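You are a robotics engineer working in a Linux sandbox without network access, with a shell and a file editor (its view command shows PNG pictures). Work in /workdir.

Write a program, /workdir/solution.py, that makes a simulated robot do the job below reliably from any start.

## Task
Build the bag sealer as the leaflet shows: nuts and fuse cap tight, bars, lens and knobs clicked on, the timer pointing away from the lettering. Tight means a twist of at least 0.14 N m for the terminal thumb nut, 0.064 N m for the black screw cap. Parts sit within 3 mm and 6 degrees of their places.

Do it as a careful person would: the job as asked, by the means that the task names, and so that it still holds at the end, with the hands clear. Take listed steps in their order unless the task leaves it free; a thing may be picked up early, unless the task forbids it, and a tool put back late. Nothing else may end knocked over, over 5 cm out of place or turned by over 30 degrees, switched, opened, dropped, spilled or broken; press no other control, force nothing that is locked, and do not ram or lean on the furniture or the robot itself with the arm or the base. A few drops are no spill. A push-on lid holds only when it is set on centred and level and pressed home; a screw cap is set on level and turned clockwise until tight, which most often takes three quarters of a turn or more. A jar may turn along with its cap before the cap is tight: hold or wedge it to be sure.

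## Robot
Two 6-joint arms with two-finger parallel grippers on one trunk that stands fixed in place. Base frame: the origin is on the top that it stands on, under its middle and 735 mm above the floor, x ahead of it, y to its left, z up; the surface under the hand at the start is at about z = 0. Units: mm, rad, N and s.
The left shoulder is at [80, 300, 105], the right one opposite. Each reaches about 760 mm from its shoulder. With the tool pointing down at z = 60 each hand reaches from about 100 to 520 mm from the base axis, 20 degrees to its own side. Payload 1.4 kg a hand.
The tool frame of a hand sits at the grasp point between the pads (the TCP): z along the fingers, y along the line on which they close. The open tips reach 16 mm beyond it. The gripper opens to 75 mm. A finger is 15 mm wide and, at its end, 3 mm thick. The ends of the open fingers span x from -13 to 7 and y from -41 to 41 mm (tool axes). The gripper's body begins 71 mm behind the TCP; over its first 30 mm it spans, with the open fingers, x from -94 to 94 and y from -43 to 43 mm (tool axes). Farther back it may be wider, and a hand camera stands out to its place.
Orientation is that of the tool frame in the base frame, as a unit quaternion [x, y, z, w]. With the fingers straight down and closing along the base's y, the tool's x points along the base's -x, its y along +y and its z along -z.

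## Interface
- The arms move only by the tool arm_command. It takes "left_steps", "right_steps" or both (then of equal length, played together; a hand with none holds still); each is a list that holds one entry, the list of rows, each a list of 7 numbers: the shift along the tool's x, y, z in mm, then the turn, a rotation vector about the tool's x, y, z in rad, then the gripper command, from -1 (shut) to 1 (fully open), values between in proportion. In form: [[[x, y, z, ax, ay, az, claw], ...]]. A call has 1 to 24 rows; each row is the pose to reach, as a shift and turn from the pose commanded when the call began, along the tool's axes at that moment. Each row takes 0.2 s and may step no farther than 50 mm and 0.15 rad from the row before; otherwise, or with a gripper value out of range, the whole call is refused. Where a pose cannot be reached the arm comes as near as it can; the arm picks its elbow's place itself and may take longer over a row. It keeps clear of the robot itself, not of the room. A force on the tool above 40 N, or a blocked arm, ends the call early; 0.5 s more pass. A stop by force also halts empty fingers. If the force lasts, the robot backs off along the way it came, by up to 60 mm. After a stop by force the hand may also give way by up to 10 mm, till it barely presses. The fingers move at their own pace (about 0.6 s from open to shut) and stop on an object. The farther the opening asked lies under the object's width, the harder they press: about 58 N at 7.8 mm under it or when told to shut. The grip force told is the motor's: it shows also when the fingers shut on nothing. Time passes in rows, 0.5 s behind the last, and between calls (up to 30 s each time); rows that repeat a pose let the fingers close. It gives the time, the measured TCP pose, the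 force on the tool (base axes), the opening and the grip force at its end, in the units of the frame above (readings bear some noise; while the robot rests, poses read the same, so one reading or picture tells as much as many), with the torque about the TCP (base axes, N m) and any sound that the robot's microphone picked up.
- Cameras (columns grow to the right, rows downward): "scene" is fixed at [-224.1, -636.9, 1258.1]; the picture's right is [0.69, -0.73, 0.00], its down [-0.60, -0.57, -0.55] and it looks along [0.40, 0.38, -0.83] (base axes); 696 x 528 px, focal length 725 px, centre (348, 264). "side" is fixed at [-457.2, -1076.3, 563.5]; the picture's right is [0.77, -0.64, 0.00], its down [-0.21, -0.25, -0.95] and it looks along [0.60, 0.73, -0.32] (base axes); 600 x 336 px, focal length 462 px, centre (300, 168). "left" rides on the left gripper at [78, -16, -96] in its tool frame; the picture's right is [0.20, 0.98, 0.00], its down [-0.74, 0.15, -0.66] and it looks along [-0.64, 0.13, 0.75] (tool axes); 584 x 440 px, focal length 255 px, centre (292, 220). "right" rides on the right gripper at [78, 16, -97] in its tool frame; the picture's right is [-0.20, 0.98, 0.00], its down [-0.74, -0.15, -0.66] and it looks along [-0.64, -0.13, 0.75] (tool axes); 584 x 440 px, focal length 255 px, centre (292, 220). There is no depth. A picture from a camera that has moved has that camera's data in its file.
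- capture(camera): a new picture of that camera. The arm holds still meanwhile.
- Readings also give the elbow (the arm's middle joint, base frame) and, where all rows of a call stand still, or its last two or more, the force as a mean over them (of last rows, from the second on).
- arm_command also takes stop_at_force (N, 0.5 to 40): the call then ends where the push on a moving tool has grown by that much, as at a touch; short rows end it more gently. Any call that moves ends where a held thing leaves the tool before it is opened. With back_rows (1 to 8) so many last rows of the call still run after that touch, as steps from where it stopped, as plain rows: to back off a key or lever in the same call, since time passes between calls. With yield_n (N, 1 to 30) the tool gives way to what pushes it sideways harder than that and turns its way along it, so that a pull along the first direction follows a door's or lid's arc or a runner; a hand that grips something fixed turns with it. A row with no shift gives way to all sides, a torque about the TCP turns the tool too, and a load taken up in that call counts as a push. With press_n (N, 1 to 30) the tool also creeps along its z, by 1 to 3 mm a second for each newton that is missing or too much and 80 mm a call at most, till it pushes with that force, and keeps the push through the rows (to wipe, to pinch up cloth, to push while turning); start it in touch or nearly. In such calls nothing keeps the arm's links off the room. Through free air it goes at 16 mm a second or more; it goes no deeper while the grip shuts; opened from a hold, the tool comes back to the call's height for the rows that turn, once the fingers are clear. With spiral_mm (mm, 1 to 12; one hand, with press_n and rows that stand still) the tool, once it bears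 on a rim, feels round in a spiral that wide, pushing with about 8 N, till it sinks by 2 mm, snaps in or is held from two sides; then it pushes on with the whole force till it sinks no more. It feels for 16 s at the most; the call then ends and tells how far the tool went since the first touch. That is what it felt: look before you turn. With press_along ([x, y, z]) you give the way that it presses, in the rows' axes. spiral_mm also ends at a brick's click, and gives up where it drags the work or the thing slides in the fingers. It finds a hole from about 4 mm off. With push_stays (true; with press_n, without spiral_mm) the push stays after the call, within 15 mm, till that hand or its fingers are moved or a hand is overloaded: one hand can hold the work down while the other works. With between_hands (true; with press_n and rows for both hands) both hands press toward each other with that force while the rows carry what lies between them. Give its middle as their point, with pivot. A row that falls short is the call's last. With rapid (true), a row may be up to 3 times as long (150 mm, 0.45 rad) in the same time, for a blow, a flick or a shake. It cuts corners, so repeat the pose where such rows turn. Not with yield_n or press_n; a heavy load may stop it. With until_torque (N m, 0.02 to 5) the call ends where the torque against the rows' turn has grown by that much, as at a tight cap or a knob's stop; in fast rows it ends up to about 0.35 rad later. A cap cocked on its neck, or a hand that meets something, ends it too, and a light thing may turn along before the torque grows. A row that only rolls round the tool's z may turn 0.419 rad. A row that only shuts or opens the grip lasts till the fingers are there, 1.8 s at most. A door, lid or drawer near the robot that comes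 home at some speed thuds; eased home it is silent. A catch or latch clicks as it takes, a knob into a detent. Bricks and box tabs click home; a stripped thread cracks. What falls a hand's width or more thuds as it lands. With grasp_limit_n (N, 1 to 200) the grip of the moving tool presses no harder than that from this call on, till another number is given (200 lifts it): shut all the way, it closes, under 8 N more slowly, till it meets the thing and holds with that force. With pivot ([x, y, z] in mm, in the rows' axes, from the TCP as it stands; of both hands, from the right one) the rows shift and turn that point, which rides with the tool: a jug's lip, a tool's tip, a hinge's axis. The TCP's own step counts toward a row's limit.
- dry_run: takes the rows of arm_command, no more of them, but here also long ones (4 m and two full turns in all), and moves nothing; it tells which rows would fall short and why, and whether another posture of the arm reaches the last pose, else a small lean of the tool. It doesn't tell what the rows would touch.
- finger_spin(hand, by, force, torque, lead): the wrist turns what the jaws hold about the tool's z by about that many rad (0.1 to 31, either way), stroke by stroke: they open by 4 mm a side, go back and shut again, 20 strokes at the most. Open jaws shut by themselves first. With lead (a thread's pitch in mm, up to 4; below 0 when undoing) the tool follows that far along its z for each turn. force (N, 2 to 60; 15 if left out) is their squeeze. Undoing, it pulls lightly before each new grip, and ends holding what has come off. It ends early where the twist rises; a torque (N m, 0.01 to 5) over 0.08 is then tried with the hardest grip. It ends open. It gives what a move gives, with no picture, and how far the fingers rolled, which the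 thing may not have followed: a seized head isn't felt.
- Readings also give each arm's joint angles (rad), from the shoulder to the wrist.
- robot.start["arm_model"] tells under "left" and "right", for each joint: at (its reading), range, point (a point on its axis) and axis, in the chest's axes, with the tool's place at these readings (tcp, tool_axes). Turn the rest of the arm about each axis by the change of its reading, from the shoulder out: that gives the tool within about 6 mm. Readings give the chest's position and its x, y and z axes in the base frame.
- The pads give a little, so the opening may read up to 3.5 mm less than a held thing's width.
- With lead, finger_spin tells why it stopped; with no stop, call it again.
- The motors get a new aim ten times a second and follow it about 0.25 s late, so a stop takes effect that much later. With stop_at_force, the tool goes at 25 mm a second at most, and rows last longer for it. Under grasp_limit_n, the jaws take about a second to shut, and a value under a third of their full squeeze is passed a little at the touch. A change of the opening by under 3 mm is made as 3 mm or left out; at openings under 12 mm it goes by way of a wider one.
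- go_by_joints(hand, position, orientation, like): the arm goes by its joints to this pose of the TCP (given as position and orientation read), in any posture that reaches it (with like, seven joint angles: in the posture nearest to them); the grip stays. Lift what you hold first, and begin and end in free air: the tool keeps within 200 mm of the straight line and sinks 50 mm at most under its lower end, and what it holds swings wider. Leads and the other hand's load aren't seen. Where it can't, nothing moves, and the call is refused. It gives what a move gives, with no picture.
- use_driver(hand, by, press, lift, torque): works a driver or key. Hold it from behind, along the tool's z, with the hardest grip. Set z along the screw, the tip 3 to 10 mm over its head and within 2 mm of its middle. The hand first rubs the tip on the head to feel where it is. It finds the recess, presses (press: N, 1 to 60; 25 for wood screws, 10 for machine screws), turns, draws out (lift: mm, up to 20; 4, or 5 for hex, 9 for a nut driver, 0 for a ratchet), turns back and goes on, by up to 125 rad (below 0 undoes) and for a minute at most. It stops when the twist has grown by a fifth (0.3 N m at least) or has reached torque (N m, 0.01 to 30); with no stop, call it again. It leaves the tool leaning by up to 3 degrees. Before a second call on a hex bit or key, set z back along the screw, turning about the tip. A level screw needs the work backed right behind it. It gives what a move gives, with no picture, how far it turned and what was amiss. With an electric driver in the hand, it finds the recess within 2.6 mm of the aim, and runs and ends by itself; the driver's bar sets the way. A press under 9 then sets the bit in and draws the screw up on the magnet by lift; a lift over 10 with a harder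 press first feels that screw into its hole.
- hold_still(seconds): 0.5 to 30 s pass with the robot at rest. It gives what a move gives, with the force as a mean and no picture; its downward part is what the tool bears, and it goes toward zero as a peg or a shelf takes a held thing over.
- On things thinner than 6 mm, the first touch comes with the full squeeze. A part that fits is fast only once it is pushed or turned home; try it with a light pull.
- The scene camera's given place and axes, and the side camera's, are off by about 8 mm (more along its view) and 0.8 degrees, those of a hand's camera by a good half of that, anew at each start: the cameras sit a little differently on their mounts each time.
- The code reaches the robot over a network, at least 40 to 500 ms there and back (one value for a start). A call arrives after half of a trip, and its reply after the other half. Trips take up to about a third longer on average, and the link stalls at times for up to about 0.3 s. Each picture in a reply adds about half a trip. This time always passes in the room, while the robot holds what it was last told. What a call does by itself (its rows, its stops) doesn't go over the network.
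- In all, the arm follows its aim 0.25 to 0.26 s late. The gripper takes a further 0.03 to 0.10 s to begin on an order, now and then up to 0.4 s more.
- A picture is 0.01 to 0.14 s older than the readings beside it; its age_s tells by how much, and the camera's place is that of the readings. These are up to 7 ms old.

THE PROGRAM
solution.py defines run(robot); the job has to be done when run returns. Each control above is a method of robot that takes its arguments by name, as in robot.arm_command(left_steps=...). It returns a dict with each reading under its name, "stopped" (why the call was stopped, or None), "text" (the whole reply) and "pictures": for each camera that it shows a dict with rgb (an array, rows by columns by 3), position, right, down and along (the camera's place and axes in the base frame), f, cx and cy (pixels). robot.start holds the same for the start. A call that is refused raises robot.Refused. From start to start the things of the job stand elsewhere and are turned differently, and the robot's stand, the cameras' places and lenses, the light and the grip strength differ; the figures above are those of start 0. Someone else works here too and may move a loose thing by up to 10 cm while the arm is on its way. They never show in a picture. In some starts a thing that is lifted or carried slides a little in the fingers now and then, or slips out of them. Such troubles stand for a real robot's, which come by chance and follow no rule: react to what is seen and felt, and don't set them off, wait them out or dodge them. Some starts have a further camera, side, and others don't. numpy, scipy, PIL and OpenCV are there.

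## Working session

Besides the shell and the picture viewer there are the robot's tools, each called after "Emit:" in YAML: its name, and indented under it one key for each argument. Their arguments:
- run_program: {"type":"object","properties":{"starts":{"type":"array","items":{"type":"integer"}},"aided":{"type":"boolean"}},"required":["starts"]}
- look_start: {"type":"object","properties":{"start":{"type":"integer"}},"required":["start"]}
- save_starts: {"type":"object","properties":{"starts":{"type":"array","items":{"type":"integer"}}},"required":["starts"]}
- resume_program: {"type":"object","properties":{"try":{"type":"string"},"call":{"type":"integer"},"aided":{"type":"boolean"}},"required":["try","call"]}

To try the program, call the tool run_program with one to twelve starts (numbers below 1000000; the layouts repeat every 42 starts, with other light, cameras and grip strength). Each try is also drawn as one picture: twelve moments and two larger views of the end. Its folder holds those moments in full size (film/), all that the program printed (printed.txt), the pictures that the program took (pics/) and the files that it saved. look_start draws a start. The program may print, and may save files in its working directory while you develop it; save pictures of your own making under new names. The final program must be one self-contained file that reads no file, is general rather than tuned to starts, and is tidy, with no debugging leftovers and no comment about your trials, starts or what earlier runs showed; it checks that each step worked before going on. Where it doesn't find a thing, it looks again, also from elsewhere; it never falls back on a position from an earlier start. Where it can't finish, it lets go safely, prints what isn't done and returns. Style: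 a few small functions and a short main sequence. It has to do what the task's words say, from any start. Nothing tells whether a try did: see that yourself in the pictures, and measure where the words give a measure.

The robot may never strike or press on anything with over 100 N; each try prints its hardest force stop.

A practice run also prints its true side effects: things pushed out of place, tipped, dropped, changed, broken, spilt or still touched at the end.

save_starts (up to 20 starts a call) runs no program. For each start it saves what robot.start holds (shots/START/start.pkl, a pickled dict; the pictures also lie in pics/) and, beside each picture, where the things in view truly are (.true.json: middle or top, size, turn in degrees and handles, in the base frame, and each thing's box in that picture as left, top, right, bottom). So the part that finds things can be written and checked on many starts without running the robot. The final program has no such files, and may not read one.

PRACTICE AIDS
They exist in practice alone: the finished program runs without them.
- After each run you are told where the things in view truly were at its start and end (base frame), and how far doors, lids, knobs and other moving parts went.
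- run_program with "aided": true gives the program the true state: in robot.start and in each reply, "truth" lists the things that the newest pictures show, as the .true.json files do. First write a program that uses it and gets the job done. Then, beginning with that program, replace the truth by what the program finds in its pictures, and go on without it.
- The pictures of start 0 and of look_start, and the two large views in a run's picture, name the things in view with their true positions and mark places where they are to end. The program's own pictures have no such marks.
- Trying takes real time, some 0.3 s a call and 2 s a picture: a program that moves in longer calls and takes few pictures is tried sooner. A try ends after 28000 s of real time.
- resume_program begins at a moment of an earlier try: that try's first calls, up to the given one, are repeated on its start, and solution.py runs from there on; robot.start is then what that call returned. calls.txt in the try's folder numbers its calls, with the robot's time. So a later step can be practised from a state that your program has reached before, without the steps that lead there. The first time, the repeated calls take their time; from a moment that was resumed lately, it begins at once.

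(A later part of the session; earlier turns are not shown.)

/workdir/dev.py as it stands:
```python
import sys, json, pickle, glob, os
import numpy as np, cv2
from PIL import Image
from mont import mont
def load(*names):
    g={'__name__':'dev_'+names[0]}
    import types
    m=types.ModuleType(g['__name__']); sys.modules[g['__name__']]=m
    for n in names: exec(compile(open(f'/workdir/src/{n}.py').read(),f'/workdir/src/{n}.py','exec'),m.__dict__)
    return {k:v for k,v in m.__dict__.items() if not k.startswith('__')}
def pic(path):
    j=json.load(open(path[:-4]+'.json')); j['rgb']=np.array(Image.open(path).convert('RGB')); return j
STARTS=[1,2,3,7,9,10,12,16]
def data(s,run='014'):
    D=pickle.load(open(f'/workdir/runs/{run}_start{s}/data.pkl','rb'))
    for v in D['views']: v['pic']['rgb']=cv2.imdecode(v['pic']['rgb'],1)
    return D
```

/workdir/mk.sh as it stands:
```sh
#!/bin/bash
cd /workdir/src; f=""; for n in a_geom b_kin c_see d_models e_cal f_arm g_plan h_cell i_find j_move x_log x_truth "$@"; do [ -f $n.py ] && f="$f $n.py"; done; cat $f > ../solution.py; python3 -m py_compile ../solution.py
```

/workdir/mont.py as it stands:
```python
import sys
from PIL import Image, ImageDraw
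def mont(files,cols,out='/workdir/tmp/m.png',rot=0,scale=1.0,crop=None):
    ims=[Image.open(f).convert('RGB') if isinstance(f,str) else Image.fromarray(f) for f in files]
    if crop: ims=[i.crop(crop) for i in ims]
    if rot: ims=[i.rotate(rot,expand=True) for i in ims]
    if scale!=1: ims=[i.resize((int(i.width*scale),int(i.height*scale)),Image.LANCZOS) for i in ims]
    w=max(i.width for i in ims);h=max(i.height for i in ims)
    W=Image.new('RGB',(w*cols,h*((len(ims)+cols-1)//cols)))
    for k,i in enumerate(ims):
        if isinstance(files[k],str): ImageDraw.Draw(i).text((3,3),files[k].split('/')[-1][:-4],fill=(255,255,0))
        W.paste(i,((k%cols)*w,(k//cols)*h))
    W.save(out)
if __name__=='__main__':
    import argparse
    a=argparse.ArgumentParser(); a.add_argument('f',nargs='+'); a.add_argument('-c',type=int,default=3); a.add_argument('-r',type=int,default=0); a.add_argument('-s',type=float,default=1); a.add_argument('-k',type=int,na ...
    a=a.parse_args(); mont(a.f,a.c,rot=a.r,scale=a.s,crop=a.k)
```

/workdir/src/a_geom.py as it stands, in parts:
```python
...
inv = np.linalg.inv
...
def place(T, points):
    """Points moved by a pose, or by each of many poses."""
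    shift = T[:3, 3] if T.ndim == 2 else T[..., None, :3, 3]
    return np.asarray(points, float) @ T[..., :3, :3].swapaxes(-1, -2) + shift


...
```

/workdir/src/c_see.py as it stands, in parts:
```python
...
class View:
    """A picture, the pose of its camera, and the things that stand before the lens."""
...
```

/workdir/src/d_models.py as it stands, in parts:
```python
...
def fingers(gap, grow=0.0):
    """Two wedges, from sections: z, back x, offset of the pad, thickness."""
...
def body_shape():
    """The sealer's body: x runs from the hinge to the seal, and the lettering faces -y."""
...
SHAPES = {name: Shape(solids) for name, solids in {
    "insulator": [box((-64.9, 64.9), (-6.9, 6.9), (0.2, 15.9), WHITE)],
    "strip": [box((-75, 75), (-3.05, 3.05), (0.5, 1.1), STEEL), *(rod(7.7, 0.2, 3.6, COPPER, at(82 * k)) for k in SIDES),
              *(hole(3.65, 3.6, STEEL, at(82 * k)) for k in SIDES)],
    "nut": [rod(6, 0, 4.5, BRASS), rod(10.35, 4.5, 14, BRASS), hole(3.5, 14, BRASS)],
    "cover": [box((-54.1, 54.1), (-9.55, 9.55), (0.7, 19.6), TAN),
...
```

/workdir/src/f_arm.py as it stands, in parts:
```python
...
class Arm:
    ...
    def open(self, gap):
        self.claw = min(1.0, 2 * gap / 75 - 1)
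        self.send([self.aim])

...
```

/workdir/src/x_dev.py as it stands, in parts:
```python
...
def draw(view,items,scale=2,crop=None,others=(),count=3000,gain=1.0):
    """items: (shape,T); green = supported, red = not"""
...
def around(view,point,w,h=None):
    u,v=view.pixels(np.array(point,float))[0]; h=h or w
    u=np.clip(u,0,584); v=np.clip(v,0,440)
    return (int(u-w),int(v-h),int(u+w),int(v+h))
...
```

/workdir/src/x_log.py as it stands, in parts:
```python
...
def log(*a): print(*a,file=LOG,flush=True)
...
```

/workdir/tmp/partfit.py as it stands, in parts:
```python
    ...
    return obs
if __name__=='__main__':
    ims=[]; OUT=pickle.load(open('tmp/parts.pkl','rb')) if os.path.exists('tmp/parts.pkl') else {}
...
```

```bash
cd /workdir && cut -c1-260 runs/018_start3/log.txt; ls runs/018_start3 | head -40 | tr '\n' ' '
```

```text
calibrated 0.7390214446077035
insulator 0.72 [344.35 439.81  15.29] [343.0, 435.0, 14.0] tilt 2 0
strip 0.76 [398.04 440.11  18.02] [397.0, 435.0, 17.0] tilt 2 0
nut 0.71 [228.78 514.64   7.91] [228.0, 509.0, 7.0] tilt 0 0
nut 0.68 [342.   556.54  11.23] [341.0, 551.0, 9.0] tilt 47 46
cover 0.74 [449.59 440.48  17.65] [449.0, 435.0, 16.0] tilt 1 0
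bar 0.58 [ 392.83 -184.29   12.46] [392.0, -184.0, 13.0] tilt 98 98
bar 0.66 [ 454.07 -170.26   21.05] [453.0, -170.0, 21.0] tilt 0 0
spring 0.69 [138.68 410.64  21.96] [139.0, 406.0, 21.0] tilt 1 0
fuse 0.63 [ 285.09 -139.42   21.13] [285.0, -140.0, 22.0] tilt 0 0
timer 0.68 [ 339.59 -120.83   14.54] [340.0, -121.0, 15.0] tilt 2 0
lens 0.77 [ 284.99 -293.01   14.04] [285.0, -293.0, 14.0] tilt 0 0
cap 0.74 [ 297.78 -184.55   16.08] [297.0, -185.0, 18.0] tilt 90 90
lever 0.70 [440.24  97.65  28.81] [438.0, 95.0, 31.0] tilt 1 0
pin 0.65 [ 280.68 -247.     13.15] [280.0, -247.0, 15.0] tilt 90 0
knob 0.70 [ 431.31 -278.51   21.89] [431.0, -278.0, 23.0] tilt 0 0
t 42.4 77.2 cpu 8.151300297
== insulator left cost 1.4 [ 0.   0.  10.5] tilt 8 t 42.4
      >> left joints allow a turn about the tool's z of: [2.094, -2.094]
      >> left joints allow a turn about the tool's z of: [3.316, -0.873]
      >> left joints allow a turn about the tool's z of: [3.316, -0.873]
    see h35 0.70 377 [ 1.19  2.12 -0.06  2.7  -0.45 -0.03] miss [ 3.62  2.59 35.41 -2.6  -0.24  0.3 ]
      >> left joints allow a turn about the tool's z of: [3.316, -0.873]
      >> left joints allow a turn about the tool's z of: [3.316, -0.873]
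      >> left joints allow a turn about the tool's z of: [3.316, -0.873]
      >> left joints allow a turn about the tool's z of: [3.316, -0.873]
      >> left joints allow a turn about the tool's z of: [3.316, -0.873]
      >> left joints allow a turn about the tool's z of: [3.316, -0.873]
      >> left joints allow a turn about the tool's z of: [3.316, -0.873]
    see h22 0.50 449 [ 1.17  2.72 -0.59  2.18 -0.47  0.22] miss [ 3.22  0.15 21.84  0.75  0.39 -0.86]
      >> left joints allow a turn about the tool's z of: [3.316, -0.873]
      >> left joints allow a turn about the tool's z of: [3.316, -0.873]
    see h10 0.51 466 [ 1.17  2.06 -0.54  1.13 -0.53  0.21] miss [ 1.99 -0.38 10.3   1.35  0.17  0.07]
      >> left joints allow a turn about the tool's z of: [3.316, -0.873]
      >> left joints allow a turn about the tool's z of: [3.316, -0.873]
    see h0 0.51 474 [ 1.29  1.61 -0.37  0.9  -0.84 -0.12] miss [-0.12 -0.07 -0.04  0.55  0.25  0.22]
      >> left joints allow a turn about the tool's z of: [3.316, -0.873]
  gap 13.2 width 14 27.6 left joints allow a turn about the tool's z of: [3.316, -0.873]
      >> left joints allow a turn about the tool's z of: [3.316, -0.873]
    measure 0.66 290 [-0.02  0.03 -0.06  0.7  -0.11  0.27]
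      >> left joints allow a turn about the tool's z of: [3.316, -0.873]
      >> left joints allow a turn about the tool's z of: [1.222, -2.967]
      >> left joints allow a turn about the tool's z of: [1.222, -2.967]
      >> left joints allow a turn about the tool's z of: [1.222, -2.967]
      >> left joints allow a turn about the tool's z of: [1.222, -2.967]
    locate 0.58 499 [-1.86 -0.05 -0.84 -0.03  0.2  -0.1 ]
    measure 0.64 292 [ 0.17 -0.02 -0.53  0.18  0.01  0.25]
  miss [ 0.63  0.27  0.73 -0.24  0.33  2.68] tilt 0.9 t 124.8
      >> left joints allow a turn about the tool's z of: [1.222, -2.967]
      >> left joints allow a turn about the tool's z of: [1.222, -2.967]
      >> left joints allow a turn about the tool's z of: [1.222, -2.967]
      >> left joints allow a turn about the tool's z of: [1.222, -2.967]
      >> left joints allow a turn about the tool's z of: [1.222, -2.967]
      >> left joints allow a turn about the tool's z of: [1.222, -2.967]
      >> left joints allow a turn about the tool's z of: [1.222, -2.967]
      >> left joints allow a turn about the tool's z of: [1.222, -2.967]
      >> left joints allow a turn about the tool's z of: [1.222, -2.967]
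      >> left joints allow a turn about the tool's z of: [1.222, -2.967]
      >> left joints allow a turn about the tool's z of: [1.222, -2.967]
      >> left joints allow a turn about the tool's z of: [1.222, -2.967]
      >> left joints allow a turn about the tool's z of: [1.222, -2.967]
      >> left joints allow a turn about the tool's z of: [1.222, -2.967]
    locate 0.68 500 [-0.42 -0.01 -0.29 -0.15 -0.11  0.  ]
    measure 0.64 292 [ 0.17 -0.06 -0.53  0.15 -0.01  0.25]
  miss [ 0.98 -0.08  3.27  0.88 -0.07  4.04] tilt 0.5 t 147.3
      >> left joints allow a turn about the tool's z of: [1.222, -2.967]
      >> left joints allow a turn about the tool's z of: [1.222, -2.967]
      >> left joints allow a turn about the tool's z of: [1.222, -2.967]
      >> left joints allow a turn about the tool's z of: [1.222, -2.967]
      >> left joints allow a turn about the tool's z of: [1.222, -2.967]
      >> left joints allow a turn about the tool's z of: [1.222, -2.967]
      >> left joints allow a turn about the tool's z of: [1.222, -2.967]
      >> left joints allow a turn about the tool's z of: [1.222, -2.967]
      >> left joints allow a turn about the tool's z of: [1.222, -2.967]
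    locate 0.67 517 [-0.27 -0.57  0.37 -0.01  0.16  0.13]
    measure 0.63 290 [ 0.17  0.01 -0.53  0.25  0.04  0.1 ]
  miss [0.57 0.36 1.56 0.5  0.37 2.14] tilt 0.5 t 161.8
      >> left joints allow a turn about the tool's z of: [1.222, -2.967]
      >> left joints allow a turn about the tool's z of: [1.222, -2.967]
      >> left joints allow a turn about the tool's z of: [1.222, -2.967]
      >> left joints allow a turn about the tool's z of: [1.222, -2.967]
      >> left joints allow a turn about the tool's z of: [1.222, -2.967]
      >> left joints allow a turn about the tool's z of: [1.222, -2.967]
      >> left joints allow a turn about the tool's z of: [1.222, -2.967]
      >> left joints allow a turn about the tool's z of: [1.222, -2.967]
      >> left joints allow a turn about the tool's z of: [1.222, -2.967]
      >> left joints allow a turn about the tool's z of: [1.222, -2.967]
      >> left joints allow a turn about the tool's z of: [1.222, -2.967]
      >> left joints allow a turn about the tool's z of: [1.222, -2.967]
      >> left joints allow a turn about the tool's z of: [1.222, -2.967]
      >> left joints allow a turn about the tool's z of: [1.222, -2.967]
    locate 0.67 508 [ 0.33  0.65  0.1   0.15 -0.19 -0.1 ]
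    measure 0.65 291 [ 0.15  0.01 -0.41  0.17 -0.08  0.08]
  miss [-0.47 -0.82  0.57 -0.78 -0.8   0.34] tilt 0.1 t 184.4
      >> left joints allow a turn about the tool's z of: [1.222, -2.967]
      >> left joints allow a turn about the tool's z of: [1.222, -2.967]
      >> left joints allow a turn about the tool's z of: [1.222, -2.967]
      >> left joints allow a turn about the tool's z of: [1.222, -2.967]
      >> left joints allow a turn about the tool's z of: [1.222, -2.967]
      >> left joints allow a turn about the tool's z of: [1.222, -2.967]
      >> left joints allow a turn about the tool's z of: [1.222, -2.967]
      >> left joints allow a turn about the tool's z of: [1.222, -2.967]
      >> left joints allow a turn about the tool's z of: [1.222, -2.967]
      >> left joints allow a turn about the tool's z of: [1.222, -2.967]
      >> left joints allow a turn about the tool's z of: [1.222, -2.967]
      >> left joints allow a turn about the tool's z of: [1.222, -2.967]
      >> left joints allow a turn about the tool's z of: [1.222, -2.967]
      >> left joints allow a turn about the tool's z of: [1.222, -2.967]
  at [-0.06  0.44 10.43  0.15 -1.02  0.16] [0.1, 0.0, 0.0]
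      >> left joints allow a turn about the tool's z of: [1.222, -2.967]
  at [ 0.51 -0.79  3.15 -0.77 -0.15  0.03] [-1.5, 1.6, 0.6]
      >> left joints allow a turn about the tool's z of: [1.222, -2.967]
  at [ 0.51 -0.36  0.52 -0.48 -0.02 -0.18] [2.1, -1.3, 1.0]
      >> left joints allow a turn about the tool's z of: [1.222, -2.967]
      >> left joints allow a turn about the tool's z of: [1.222, -2.967]
    locate 0.71 576 [ 0.24 -0.11 -0.46 -0.01  0.12 -0.1 ]
  true (array([-0.72,  0.72, -0.05]), 0, np.float64(-180.0))
== strip left cost 4.0 [0.  0.  0.8] tilt 8 t 212.7
      >> left joints allow a turn about the tool's z of: [1.222, -2.967]
      >> left joints allow a turn about the tool's z of: [1.222, -2.967]
      >> left joints allow a turn about the tool's z of: [3.316, -0.873]
      >> left joints allow a turn about the tool's z of: [3.316, -0.873]
      >> left joints allow a turn about the tool's z of: [3.316, -0.873]
    see h35 0.51 373 [1.19 1.35 0.51 0.11 0.23 0.59] miss [ 3.17  1.34 33.32  0.08  0.17 -0.26]
      >> left joints allow a turn about the tool's z of: [3.316, -0.873]
      >> left joints allow a turn about the tool's z of: [3.316, -0.873]
      >> left joints allow a turn about the tool's z of: [3.316, -0.873]
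      >> left joints allow a turn about the tool's z of: [3.316, -0.873]
      >> left joints allow a turn about the tool's z of: [3.316, -0.873]
      >> left joints allow a turn about the tool's z of: [3.316, -0.873]
      >> left joints allow a turn about the tool's z of: [3.316, -0.873]
      >> left joints allow a turn about the tool's z of: [3.316, -0.873]
      >> left joints allow a turn about the tool's z of: [3.316, -0.873]
      >> left joints allow a turn about the tool's z of: [3.316, -0.873]
      >> left joints allow a turn about the tool's z of: [3.316, -0.873]
    see h22 0.66 369 [ 0.71  1.41  0.03  0.03  0.07 -0.15] miss [ 3.56  0.41 22.37  0.26 -0.37  0.94]
      >> left joints allow a turn about the tool's z of: [3.316, -0.873]
      >> left joints allow a turn about the tool's z of: [3.316, -0.873]
      >> left joints allow a turn about the tool's z of: [3.316, -0.873]
    see h10 0.61 371 [ 0.75  1.07  0.02  0.06 -0.08 -0.37] miss [ 1.62  0.28  8.7   0.1   0.32 -0.05]
      >> left joints allow a turn about the tool's z of: [3.316, -0.873]
      >> left joints allow a turn about the tool's z of: [3.316, -0.873]
      >> left joints allow a turn about the tool's z of: [3.316, -0.873]
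    see h0 0.38 372 [ 0.94 -0.29  0.17  0.1  -0.09  1.07] miss [ 0.03 -0.79  1.47 -0.52  0.1  -1.45]
      >> left joints allow a turn about the tool's z of: [3.316, -0.873]
  gap 5.0 width 6 18.2 left joints allow a turn about the tool's z of: [3.316, -0.873]
      >> left joints allow a turn about the tool's z of: [3.316, -0.873]
    measure 0.74 168 [-0.25  0.09 -0.19 -0.08 -1.52  0.33]
      >> left joints allow a turn about the tool's z of: [3.316, -0.873]
      >> left joints allow a turn about the tool's z of: [1.222, -2.967]
      >> left joints allow a turn about the tool's z of: [1.222, -2.967]
      >> left joints allow a turn about the tool's z of: [1.222, -2.967]
    locate 0.72 552 [-2.2   0.03 -0.42  0.03  0.23  0.04]
    measure 0.65 164 [ 0.64  0.06 -0.32  0.22 -0.4  -0.11]
  miss [ 1.32  0.45  1.34 -0.49  0.54  5.33] tilt 2.2 t 268.3
      >> left joints allow a turn about the tool's z of: [1.222, -2.967]
      >> left joints allow a turn about the tool's z of: [1.222, -2.967]
      >> left joints allow a turn about the tool's z of: [1.222, -2.967]
      >> left joints allow a turn about the tool's z of: [1.222, -2.967]
      >> left joints allow a turn about the tool's z of: [1.222, -2.967]
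      >> left joints allow a turn about the tool's z of: [1.222, -2.967]
      >> left joints allow a turn about the tool's z of: [1.222, -2.967]
      >> left joints allow a turn about the tool's z of: [1.222, -2.967]
      >> left joints allow a turn about the tool's z of: [1.222, -2.967]
      >> left joints allow a turn about the tool's z of: [1.222, -2.967]
      >> left joints allow a turn about the tool's z of: [1.222, -2.967]
      >> left joints allow a turn about the tool's z of: [1.222, -2.967]
      >> left joints allow a turn about the tool's z of: [1.222, -2.967]
      >> left joints allow a turn about the tool's z of: [1.222, -2.967]
    locate 0.67 546 [-0.14 -0.53 -0.12 -0.05 -0.04 -0.02]
    measure 0.63 164 [ 0.58  0.07  0.17  0.25 -0.65  0.  ]
  miss [-0.29 -0.62  2.48 -0.33 -0.62  2.67] tilt 0.2 t 291.2
      >> left joints allow a turn about the tool's z of: [1.222, -2.967]
      >> left joints allow a turn about the tool's z of: [1.222, -2.967]
      >> left joints allow a turn about the tool's z of: [1.222, -2.967]
      >> left joints allow a turn about the tool's z of: [1.222, -2.967]
      >> left joints allow a turn about the tool's z of: [1.222, -2.967]
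      >> left joints allow a turn about the tool's z of: [1.222, -2.967]
      >> left joints allow a turn about the tool's z of: [1.222, -2.967]
      >> left joints allow a turn about the tool's z of: [1.222, -2.967]
      >> left joints allow a turn about the tool's z of: [1.222, -2.967]
      >> left joints allow a turn about the tool's z of: [1.222, -2.967]
      >> left joints allow a turn about the tool's z of: [1.222, -2.967]
      >> left joints allow a turn about the tool's z of: [1.222, -2.967]
    locate 0.70 553 [ 0.54  0.54  0.28  0.06  0.14 -0.15]
    measure 0.67 167 [ 0.83  0.04  0.33  0.15  0.21 -0.04]
  miss [-0.29 -0.62  0.16 -0.74 -0.58  1.89] tilt 0.8 t 310.8
      >> left joints allow a turn about the tool's z of: [1.222, -2.967]
    locate 0.68 561 [-0.05  0.01 -0.   -0.07 -0.18  0.09]
    measure 0.66 164 [ 0.65  0.06  0.3   0.29 -0.45 -0.01]
  miss [ 0.08  0.21  1.09 -0.03  0.22  1.06] tilt 0.1 t 312.7
  at [ 0.34  0.03 13.95  0.44 -0.54  0.04] [-1.3, 1.0, -0.7]
      >> left joints allow a turn about the tool's z of: [1.222, -2.967]
  at [-0.36  0.44  6.53 -0.52  0.15 -0.02] [-2.0, 2.1, 0.9]
      >> left joints allow a turn about the tool's z of: [1.222, -2.967]
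  at [ 0.   -0.44 -2.68 -0.3   0.45  0.54] [1.1, -1.3, -0.7]
      >> left joints allow a turn about the tool's z of: [1.222, -2.967]
      >> left joints allow a turn about the tool's z of: [1.222, -2.967]
    locate 0.73 575 [-0.15  0.03 -0.44  0.12  0.01  0.02]
  true (array([-0.65, -0.27, -5.97]), 0, np.float64(-180.0))
== nut left cost 1.4 [ 0  0 10] tilt 8 t 319.5
      >> left joints allow a turn about the tool's z of: [1.222, -2.967]
      >> left joints allow a turn about the tool's z of: [1.222, -2.967]
      >> left joints allow a turn about the tool's z of: [1.396, -2.793]
      >> left joints allow a turn about the tool's z of: [1.396, -2.793]
      >> left joints allow a turn about the tool's z of: [1.396, -2.793]
    see h35 0.59 148 [-2.19 -0.72  0.33  0.1   0.05  0.  ] miss [ 5.08  0.84 33.11 -0.09 -0.31  0.22]
      >> left joints allow a turn about the tool's z of: [1.396, -2.793]
    see h22 0.49 157 [-2.6  -0.48  0.5   0.04  0.15  0.  ] miss [ 2.42 -0.12 21.45 -0.12 -0.08 -0.16]
      >> left joints allow a turn about the tool's z of: [1.396, -2.793]
      >> left joints allow a turn about the tool's z of: [1.396, -2.793]
    see h10 0.46 166 [-2.45 -0.87  0.79  0.11  0.15  0.  ] miss [ 0.92 -0.79  9.51  0.23 -0.02  0.14]
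      >> left joints allow a turn about the tool's z of: [1.396, -2.793]
      >> left joints allow a turn about the tool's z of: [1.396, -2.793]
      >> left joints allow a turn about the tool's z of: [1.396, -2.793]
    see h0 0.50 174 [-2.32 -1.1   1.07 -0.04  0.18  0.  ] miss [-0.08  0.54 -1.02 -0.19 -0.31 -0.07]
      >> left joints allow a turn about the tool's z of: [1.396, -2.793]
  gap 19.8 width 20.7 27.5 left joints allow a turn about the tool's z of: [1.396, -2.793]
      >> left joints allow a turn about the tool's z of: [1.396, -2.793]
    measure 0.52 128 [ 0.02  0.04  0.12 -0.09  2.2   0.01]
      >> left joints allow a turn about the tool's z of: [1.396, -2.793]
      >> left joints allow a turn about the tool's z of: [2.094, -2.094]
      >> left joints allow a turn about the tool's z of: [2.094, -2.094]
      >> left joints allow a turn about the tool's z of: [2.094, -2.094]
      >> left joints allow a turn about the tool's z of: [2.094, -2.094]
    locate 0.62 802 [-0.35 -1.21 -0.54  0.1   0.02 -0.11]
    measure 0.54 129 [ 0.9  -0.11  1.31  0.04  0.6   0.01]
  miss [0.65 0.85 2.07] tilt 1.0 t 354.2
      >> left joints allow a turn about the tool's z of: [2.094, -2.094]
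      >> left joints allow a turn about the tool's z of: [2.094, -2.094]
      >> left joints allow a turn about the tool's z of: [2.094, -2.094]
      >> left joints allow a turn about the tool's z of: [2.094, -2.094]
    locate 0.62 815 [ 0.15  1.    0.3   0.1  -0.03 -0.04]
    measure 0.54 127 [ 0.91 -0.07  1.31  0.06  0.71  0.02]
  miss [-0.28 -0.79  2.22] tilt 0.9 t 360.8
      >> left joints allow a turn about the tool's z of: [2.094, -2.094]
      >> left joints allow a turn about the tool's z of: [2.094, -2.094]
      >> left joints allow a turn about the tool's z of: [2.094, -2.094]
      >> left joints allow a turn about the tool's z of: [2.094, -2.094]
      >> left joints allow a turn about the tool's z of: [2.094, -2.094]
      >> left joints allow a turn about the tool's z of: [2.094, -2.094]
    locate 0.62 823 [-0.14 -0.74 -0.4   0.04  0.06  0.  ]
    measure 0.59 127 [ 1.03 -0.12  1.16 -0.15  0.57  0.04]
  miss [ 0.4   0.69 -0.37] tilt 0.2 t 370.6
      >> left joints allow a turn about the tool's z of: [2.094, -2.094]
      >> left joints allow a turn about the tool's z of: [2.094, -2.094]
      >> left joints allow a turn about the tool's z of: [2.094, -2.094]
    locate 0.62 828 [ 0.15  0.45 -0.15  0.02 -0.05 -0.04]
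    measure 0.58 128 [ 0.81 -0.12  1.43 -0.13  0.61  0.03]
  miss [-0.42 -0.24 -0.16] tilt 0.5 t 375.7
      >> left joints allow a turn about the tool's z of: [2.094, -2.094]
  at [ 0.22 -0.05 17.96  0.3  -0.56 -0.08] [0.7, 0.0, -0.3]
      >> left joints allow a turn about the tool's z of: [2.094, -2.094]
  at [-0.66 -0.34 10.11  0.27  1.01 -0.04] [-1.8, 0.8, 0.8]
      >> left joints allow a turn about the tool's z of: [2.094, -2.094]
  at [-0.39 -0.5   5.84  0.32 -0.09 -0.16] [1.5, 0.0, 4.5]
    locate 0.61 796 [-0.2   0.4   0.66 -0.01  0.05 -0.13]
  true (array([0.12, 0.06, 5.63]), 0, np.float64(-15.0))
  spin fingers rolled: 1.798 | strokes: 5 | stopped: the arm has no room for the strokes 20.2 423.3
  at [  -0.38    0.26   -7.35   14.62    0.09 -121.58] [3.9, -3.9, 1.3]
    locate 0.59 722 [-2.31  2.31 -1.24 -0.44  1.4   0.23]
  true (array([0.12, 0.06, 5.63]), 0, np.float64(-114.0))
  spin fingers rolled: 0.052 | strokes: 3 | stopped: the arm has no room for the strokes 20.0 454.5
  at [   4.03    1.96   -9.27   17.85    3.23 -121.65] [4.8, -1.9, 1.9]
    locate 0.58 712 [ 1.83 -0.77  1.09  0.56 -0.94 -0.23]
  true (array([0.12, 0.06, 5.63]), 0, np.float64(-118.0))
  spin fingers rolled: 0.052 | strokes: 3 | stopped: the arm has no room for the strokes 19.8 482.4
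  at [   5.34    5.99  -12.08   16.99    3.58 -121.52] [3.7, -3.2, 2.3]
    locate 0.61 660 [-0.24  0.33 -0.15 -0.03 -0.11 -0.01]
  true (array([0.12, 0.06, 5.63]), 0, np.float64(-120.0))
  spin fingers rolled: 0.052 | strokes: 3 | stopped: the arm has no room for the strokes 19.2 517.2
  at [   7.48    8.77  -14.65   17.39    4.67 -121.36] [4.4, -2.3, 2.7]
    locate 0.59 651 [ 0.2  -0.13  0.11  0.04 -0.07 -0.04]
  true (array([0.12, 0.06, 5.63]), 0, np.float64(-128.0))
      >> left joints allow a turn about the tool's z of: [0.0, -4.363]
      >> left joints allow a turn about the tool's z of: [0.0, -4.363]
    locate 0.58 746 [-1.85  0.44 -2.25 -0.44  1.56  0.39]
  true (array([0.12, 0.06, 5.63]), 0, np.float64(-128.0))
cpu 15.202074672
calls.txt film film.png log.txt pics printed.txt rec.pkl s001_p_insulator.pkl s002_m_insulator.pkl s003_m_insulator.pkl s004_m_insulator.pkl s005_m_insulator.pkl s006_m_insulator.pkl s007_r_insulator.pkl s008_p_strip.pkl s009_m_strip.pkl s010_m_strip.pkl s011_m_strip.pkl s012_m_strip.pkl s013_m_strip.pkl s014_r_strip.pkl s015_p_nut.pkl s016_m_nut.pkl s017_m_nut.pkl s018_m_nut.pkl s019_m_nut.pkl s020_m_nut.pkl s021_r_nut.pkl solution.py 
```

```bash
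cd /workdir && grep -v "see h\|locate" runs/018_start1/log.txt | sed -n '17,75p' | cut -c1-220
```

```text
t 41.6 76.0 cpu 7.820730346
== insulator left cost 1.2 [ 0.   0.  10.5] tilt 8 t 41.6
      >> left joints allow a turn about the tool's z of: [2.094, -2.094]
      >> left joints allow a turn about the tool's z of: [3.316, -0.873]
      >> left joints allow a turn about the tool's z of: [3.316, -0.873]
      >> left joints allow a turn about the tool's z of: [3.316, -0.873]
      >> left joints allow a turn about the tool's z of: [3.316, -0.873]
      >> left joints allow a turn about the tool's z of: [3.316, -0.873]
      >> left joints allow a turn about the tool's z of: [3.316, -0.873]
  gap 13.3 width 14 29.5 left joints allow a turn about the tool's z of: [3.316, -0.873]
      >> left joints allow a turn about the tool's z of: [3.316, -0.873]
    measure 0.73 283 [-0.02  0.1   0.14  0.13 -0.01  0.01]
      >> left joints allow a turn about the tool's z of: [3.491, -0.873]
      >> left joints allow a turn about the tool's z of: [1.047, -3.142]
      >> left joints allow a turn about the tool's z of: [1.047, -3.142]
      >> left joints allow a turn about the tool's z of: [1.047, -3.142]
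      >> left joints allow a turn about the tool's z of: [1.047, -3.142]
    measure 0.60 289 [ 0.12 -0.04 -0.25 -0.28  0.04  0.17]
  miss [ 1.48 -0.15  0.5   1.71 -0.25  1.54] tilt 0.6 t 110.5
      >> left joints allow a turn about the tool's z of: [1.047, -3.142]
      >> left joints allow a turn about the tool's z of: [1.047, -3.142]
      >> left joints allow a turn about the tool's z of: [1.047, -3.142]
      >> left joints allow a turn about the tool's z of: [1.047, -3.142]
      >> left joints allow a turn about the tool's z of: [1.047, -3.142]
      >> left joints allow a turn about the tool's z of: [1.047, -3.142]
      >> left joints allow a turn about the tool's z of: [1.047, -3.142]
      >> left joints allow a turn about the tool's z of: [1.047, -3.142]
      >> left joints allow a turn about the tool's z of: [1.047, -3.142]
      >> left joints allow a turn about the tool's z of: [1.047, -3.142]
      >> left joints allow a turn about the tool's z of: [1.047, -3.142]
      >> left joints allow a turn about the tool's z of: [1.047, -3.142]
      >> left joints allow a turn about the tool's z of: [1.047, -3.142]
      >> left joints allow a turn about the tool's z of: [1.047, -3.142]
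    measure 0.53 284 [ 0.09 -0.03 -0.2  -0.2  -0.02  0.12]
  miss [-1.04 -1.    0.27 -1.58 -0.75  1.18] tilt 0.4 t 132.8
      >> left joints allow a turn about the tool's z of: [1.047, -3.142]
      >> left joints allow a turn about the tool's z of: [1.047, -3.142]
      >> left joints allow a turn about the tool's z of: [1.047, -3.142]
      >> left joints allow a turn about the tool's z of: [1.047, -3.142]
      >> left joints allow a turn about the tool's z of: [1.047, -3.142]
    measure 0.59 286 [ 0.16 -0.06 -0.33 -0.11  0.14  0.15]
  miss [ 0.12 -0.12  0.51  0.48 -0.29  0.86] tilt 0.5 t 141.0
      >> left joints allow a turn about the tool's z of: [1.047, -3.142]
    measure 0.60 289 [ 0.13 -0.1  -0.38 -0.38  0.01  0.17]
  miss [-0.33  0.11  0.46 -0.4   0.14  0.63] tilt 0.1 t 142.9
  at [ 0.28  0.58 10.61  0.57 -0.46  0.01] [-0.1, -0.9, -0.3]
      >> left joints allow a turn about the tool's z of: [1.047, -3.142]
  at [ 0.96 -0.53  4.   -0.32  0.23 -0.19] [-0.5, 1.2, -0.3]
      >> left joints allow a turn about the tool's z of: [1.047, -3.142]
  at [ 0.87 -0.57  0.11 -0.36  0.24 -0.14] [0.6, -0.6, -0.2]
      >> left joints allow a turn about the tool's z of: [1.047, -3.142]
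      >> left joints allow a turn about the tool's z of: [1.047, -3.142]
  true (array([-0.58, -0.42, -0.05]), 0, np.float64(-180.0))
== strip left cost 2.8 [25.   0.   0.8] tilt 0 t 149.3
      >> left joints allow a turn about the tool's z of: [1.047, -3.142]
      >> left joints allow a turn about the tool's z of: [1.047, -3.142]
      >> left joints allow a turn about the tool's z of: [3.316, -0.873]
      >> left joints allow a turn about the tool's z of: [3.316, -0.873]
      >> left joints allow a turn about the tool's z of: [3.316, -0.873]
```

```bash
cd /workdir && cat > lg.sh <<'E'
#!/bin/bash
# lg.sh run start from-pattern nlines [exclude]
sed -E "s/\|? ?(left|right) joints allow[^|]*//" /workdir/runs/$1_start$2/log.txt | grep -v '^ *>> *$' | grep -vE "${5:-XXXX}" | sed -n "/$3/,\$p" | head -${4:-40} | cut -c1-200
E
chmod +x lg.sh; ./lg.sh 018 1 "== strip" 26 "locate"; ./lg.sh 018 9 "== nut" 40 "locate|measure|see h"
cat > sn.py <<'E'
import sys; sys.path.insert(0,'/workdir')
from dev import *
globals().update(load('a_geom','c_see','d_models','x_dev'))
def show(f,w=110,scale=2,plain=False):
    d=pickle.load(open(f,'rb')); rgb=cv2.imdecode(d['rgb'],1)[...,::-1]
    v=View(dict(rgb=rgb,f=254.9,cx=292,cy=220),np.ones(3),d['T'],[(fingers(d['gap'],.7),inv(d['mount']))]); v.rgb=rgb.astype(np.float32)
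    items=[(SHAPES.get(n) or body_shape(),T) for n,T in d['items']]
    sh,T=items[0]; c=place(T,(sh.points.min(0)+sh.points.max(0))/2)
    im=draw(v,[] if plain else items,scale,around(v,c,w),others=items); cv2.putText(im,f.split('/')[-2][-4:]+' '+f.split('/')[-1][:-4],(2,12),0,.45,(255,255,0)); return im
if __name__=='__main__':
    import argparse
    a=argparse.ArgumentParser(); a.add_argument('f',nargs='+'); a.add_argument('-c',type=int,default=4); a.add_argument('-w',type=int,default=100); a.add_argument('-s',type=int,default=2); a.add_argument('-p',action='store_true')
    a=a.parse_args(); mont([show(f,a.w,a.s,a.p) for f in a.f],a.c)
E
python3 sn.py runs/018_start1/s*_p_strip.pkl $(ls runs/018_start1/s*_m_strip.pkl | head -1) runs/018_start3/s{006,008,013,015,020,021}*.pkl
```

```text
== strip left cost 2.8 [25.   0.   0.8] tilt 0 t 149.3
    see h35 0.10 326 [ 3.82  0.2   0.18 -0.03 -0.2  -1.94] miss [-2.64  0.66 36.48 -0.04 -0.09  2.15]
    see h22 0.08 328 [ 1.81  0.81  0.13 -0.04 -0.11 -1.73] miss [ 2.11  1.22 20.27  0.01 -0.01 -0.36]
    see h10 0.19 321 [-0.57  4.42  0.01 -0.    0.07 -0.36] miss [ 2.22  4.02  9.41  0.2  -0.1  -1.09]
    see h0 0.17 317 [-1.56  3.79 -0.03  0.    0.14 -0.67] miss [ 1.68  3.68  9.56 -1.31  0.16  0.27]
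  gap 0.0 width 6 22.4
    measure 0.45 221 [ 0.02 -1.42  6.96  0.38 -3.27  0.74]
    measure 0.22 216 [-0.28 -0.82  3.54 -0.06 -0.84 -0.54]
  miss [ 2.55  0.43 -8.3   0.72  1.23 -4.06] tilt 2.0 t 222.1
    measure 0.24 201 [-0.15 -0.31  1.42 -0.   -1.3  -0.9 ]
  miss [-0.2  -0.52  1.27 -0.92 -0.19  1.28] tilt 0.4 t 244.4
    measure 0.27 176 [ 0.02  0.03 -0.14  0.05 -1.54 -1.03]
  miss [ 0.12  0.27  0.71 -0.05  0.33 -0.44] tilt 1.0 t 246.2
  at [ 0.37  0.01 14.56 -0.25 -1.12  0.05] [0.2, 1.3, -0.8]
  at [ 0.27 -0.28  7.94 -1.04 -0.36  0.01] [-1.9, 4.1, 0.1]
  at [-1.33 -0.55 -4.25 -0.82  0.66  0.48] [0.3, 1.1, -0.7]
  true (array([-440.56,   -8.08,  -68.97]), 0, np.float64(24.0))
== nut left cost 1.5 [ 0  0 10] tilt 7 t 252.8
    see h35 0.60 137 [ 0.77 -4.21  0.56  0.    0.24 -0.  ] miss [-6.52 -5.9  37.29  0.52  0.17  0.07]
    see h22 0.61 150 [ 1.78 -4.79  0.78 -0.03  0.09 -0.  ] miss [-4.75 -0.79 20.91 -0.08 -0.17  0.32]
    see h10 0.58 161 [ 1.16 -4.59  0.99  0.02  0.15  0.  ] miss [-0.97 -0.65 11.93  0.21 -0.03 -0.04]
    see h0 0.62 172 [ 1.18 -4.77  1.24 -0.01  0.17 -0.  ] miss [-0.27 -0.76  0.22  0.33 -0.04 -0.03]
  gap 20.3 width 20.7 27.0
    measure 0.56 134 [ 1.25 -0.11 -1.75 -0.2   0.28 -0.04]
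    measure 0.38 130 [ 0.62  0.15 -0.53  0.26  3.06  0.03]
  miss [1.31 1.46 1.17] tilt 2.6 t 288.7
== nut left cost 2.7 [ 0  0 10] tilt 8 t 261.3
  gap 20.1 width 20.7 29.7
  miss [ 0.09  0.08 -0.42] tilt 0.7 t 299.5
  at [ 0.24 -0.14 18.04 -0.46 -0.64  0.19] [1.5, -1.7, 0.1]
  at [-0.21 -0.21  9.89 -0.86  1.13  0.24] [-0.5, 0.2, 1.4]
  at [ 0.19  0.32  4.89 -0.12 -0.15  0.59] [2.3, -1.9, 6.3]
  true (array([-0.2 ,  0.02,  5.63]), 0, np.float64(120.0))
  spin fingers rolled: 1.885 | strokes: 5 74.9 365.4
  at [   0.72   -2.45   -2.14   16.64    0.47 -117.44] [0.0, 0.0, 0.4]
  true (array([-0.2 ,  0.02,  5.63]), 0, np.float64(15.0))
  spin fingers rolled: 0.052 | strokes: 3 74.5 435.4
  at [  -0.07   -5.6    -3.61   15.02    2.28 -118.71] [-0.7, 0.4, 0.1]
  true (array([-0.2 ,  0.02,  5.63]), 0, np.float64(26.0))
  spin fingers rolled: 0.052 | strokes: 3 | stopped: the arm has no room for the strokes 18.6 461.4
  at [  -2.78   -7.52   -7.69   13.33    4.13 -119.41] [3.3, -2.1, 1.8]
  true (array([-0.2 ,  0.02,  5.63]), 0, np.float64(29.0))
  spin fingers rolled: 0.017 | strokes: 1 | stopped: the grip shut on nothing 0.0 491.0
  at [  -7.64  -12.62  -11.38   10.99    4.93 -120.59] [-0.1, -0.7, 1.3]
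  true (array([-0.2 ,  0.02,  5.63]), 0, np.float64(35.0))
  true (array([-0.2 ,  0.02,  5.63]), 0, np.float64(35.0))
cpu 13.048900193
```

View /workdir/tmp/m.png

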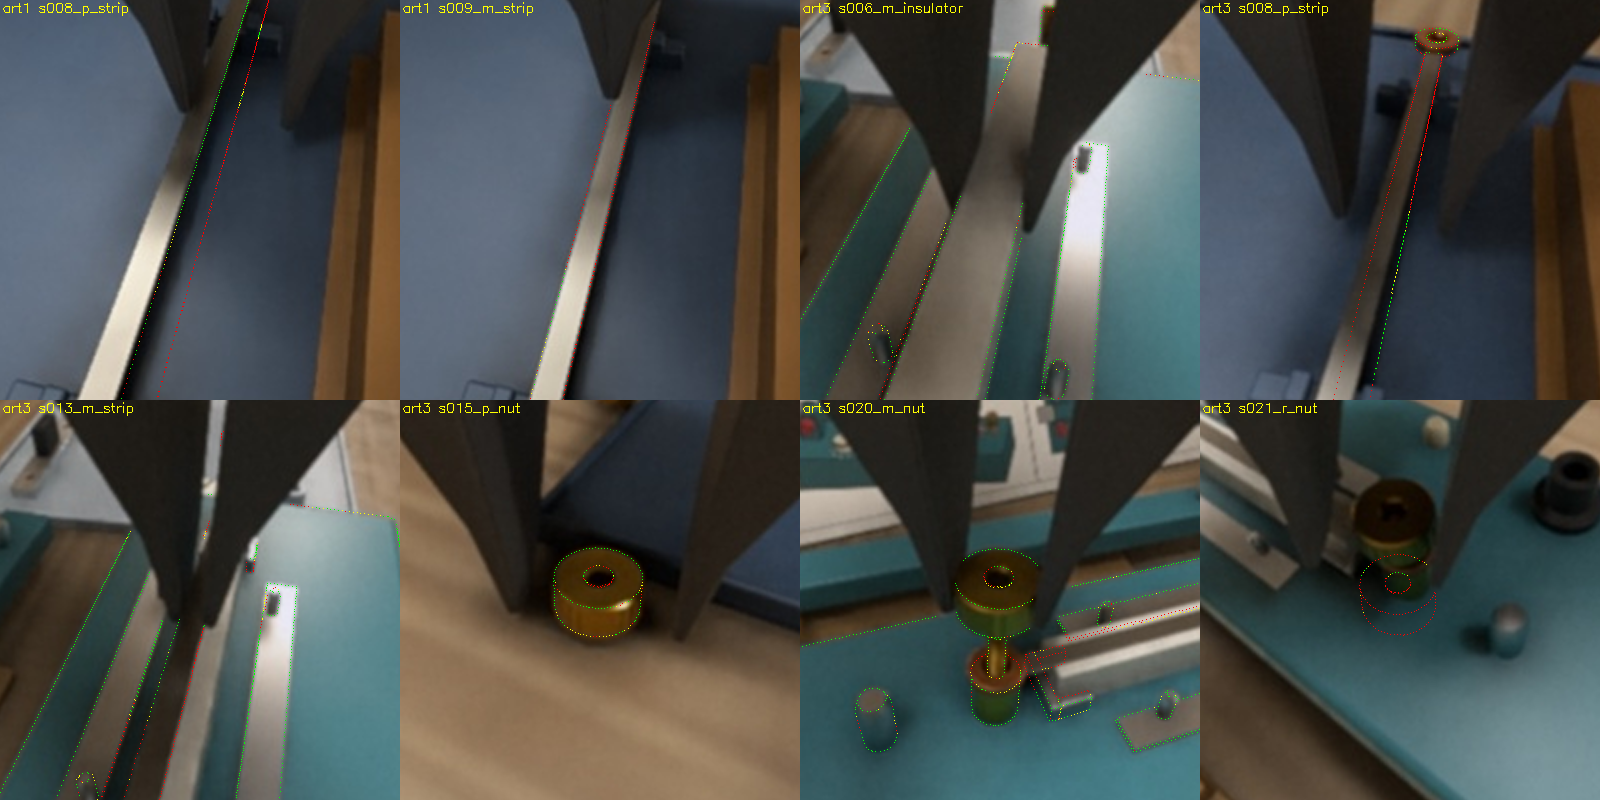

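View /workdir/runs/018_start1/film.png

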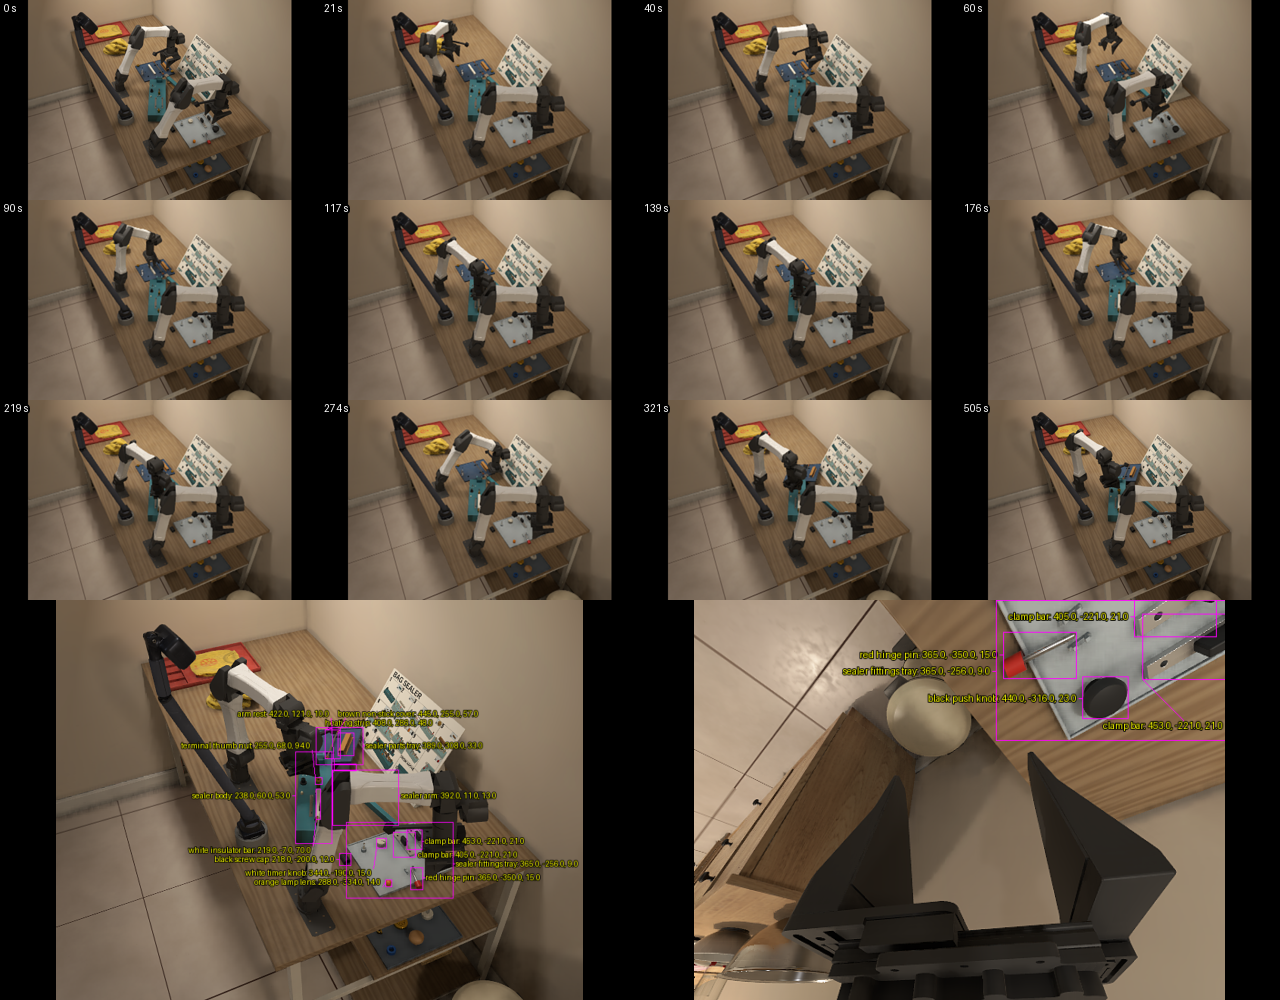

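```bash
cd /workdir && head -16 runs/018_start1/log.txt; head -4 runs/018_start9/log.txt; cat runs/018_start1/printed.txt | head; grep -n "spin" runs/018_start1/calls.txt | head -2; sed -n 150,153p runs/018_start1/calls.txt | cut -c1-200; ./lg.sh 018 1 "== nut" 40 "locate|measure|see h"; python3 sn.py runs/018_start1/s01[345]*.pkl -w 200 -s 1 -c 3
```

```text
calibrated 0.7410889356157034
insulator 0.57 [334.21 401.26  14.14] [343.0, 398.0, 14.0] tilt 1 0
strip 0.20 [396.56 395.51  14.2 ] [397.0, 396.0, 17.0] tilt 1 0
nut 0.52 [465.63 318.77  10.85] [470.0, 314.0, 13.0] tilt 0 0
nut 0.15 [266.12 493.49   9.42] [269.0, 491.0, 13.0] tilt 0 0
cover 0.35 [443.51 399.89  15.82] [449.0, 395.0, 16.0] tilt 2 0
bar 0.72 [ 398.31 -220.81   21.11] [405.0, -220.0, 21.0] tilt 1 0
bar 0.69 [ 446.7  -221.04   21.55] [453.0, -220.0, 21.0] tilt 1 0
spring 0.33 [255.87 380.23  26.64] [259.0, 378.0, 27.0] tilt 2 0
fuse 0.36 [ 279.76 -189.42   21.07] [285.0, -190.0, 22.0] tilt 0 0
timer 0.64 [ 336.59 -189.91   14.29] [344.0, -189.0, 15.0] tilt 1 0
lens 0.78 [ 281.93 -335.07   12.51] [288.0, -333.0, 14.0] tilt 0 0
cap 0.53 [ 215.99 -200.61   12.85] [218.0, -200.0, 12.0] tilt 89 90
lever 0.71 [413.78 112.06  29.62] [421.0, 110.0, 31.0] tilt 0 0
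pin 0.65 [ 358.64 -351.27   15.48] [365.0, -349.0, 15.0] tilt 104 13
knob 0.70 [ 433.86 -316.43   21.92] [440.0, -315.0, 23.0] tilt 1 0
calibrated 0.7681844631685601
insulator 0.74 [342.14 401.76  13.49] [346.0, 400.0, 14.0] tilt 1 0
strip 0.80 [397.15 401.83  17.12] [400.0, 401.0, 17.0] tilt 1 0
nut 0.67 [257.2  476.86  11.77] [261.0, 475.0, 13.0] tilt 0 0
230:230 349.4 s finger_spin
232:232 417.4 s finger_spin
150 208.1 s arm_command
151 208.1 s capture
152 210.6 s arm_command
153 216.0 s arm_command
== nut left cost 1.5 [ 0  0 10] tilt 7 t 252.8
  gap 20.3 width 20.7 27.0
  miss [1.31 1.46 1.17] tilt 2.6 t 288.7
  miss [0.81 0.58 0.73] tilt 1.3 t 304.7
  miss [0.02 0.13 0.51] tilt 2.9 t 320.7
  at [ 0.13  0.12 17.    0.73 -2.8  -0.19] [-0.3, -1.8, 0.2]
  at [ 0.35 -0.15  9.65 -0.8  -3.07 -0.04] [-0.6, 2.0, 0.3]
  at [ 1.42  0.34  4.03  0.13 -0.56 -0.18] [-0.4, -1.0, 3.3]
  true (array([-0.43,  0.03,  5.62]), 0, np.float64(134.0))
  spin fingers rolled: 0.052 | strokes: 3 | stopped: the arm has no room for the strokes 19.9 349.4
  at [  3.06  -2.6   -5.86  -3.82  -0.48 -19.24] [2.8, -4.9, 1.4]
  true (array([-0.43,  0.03,  5.62]), 0, np.float64(133.0))
  spin fingers rolled: 0.052 | strokes: 3 74.5 417.4
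  at [  0.8    0.71   5.22  -3.24   2.88 -17.4 ] [1.3, -4.2, 1.5]
  true (array([-0.43,  0.03,  5.62]), 0, np.float64(132.0))
  spin fingers rolled: 0.035 | strokes: 2 | stopped: the grip shut on nothing 0.0 498.6
  at [  7.84  -2.74  22.12  -3.78   3.18 -21.01] [-0.2, -1.0, 0.8]
  true (array([-0.43,  0.03,  5.62]), 0, np.float64(131.0))
  spin fingers rolled: 0.0 | strokes: 0 | stopped: the jaws are shut, and hold nothing 0.0 501.1
  at [  8.08  -2.33  19.65  -4.5    1.83 -21.08] [0.6, 0.2, 1.3]
  true (array([-0.43,  0.03,  5.62]), 0, np.float64(131.0))
  true (array([-0.43,  0.03,  5.62]), 0, np.float64(131.0))
cpu 14.887320994
```

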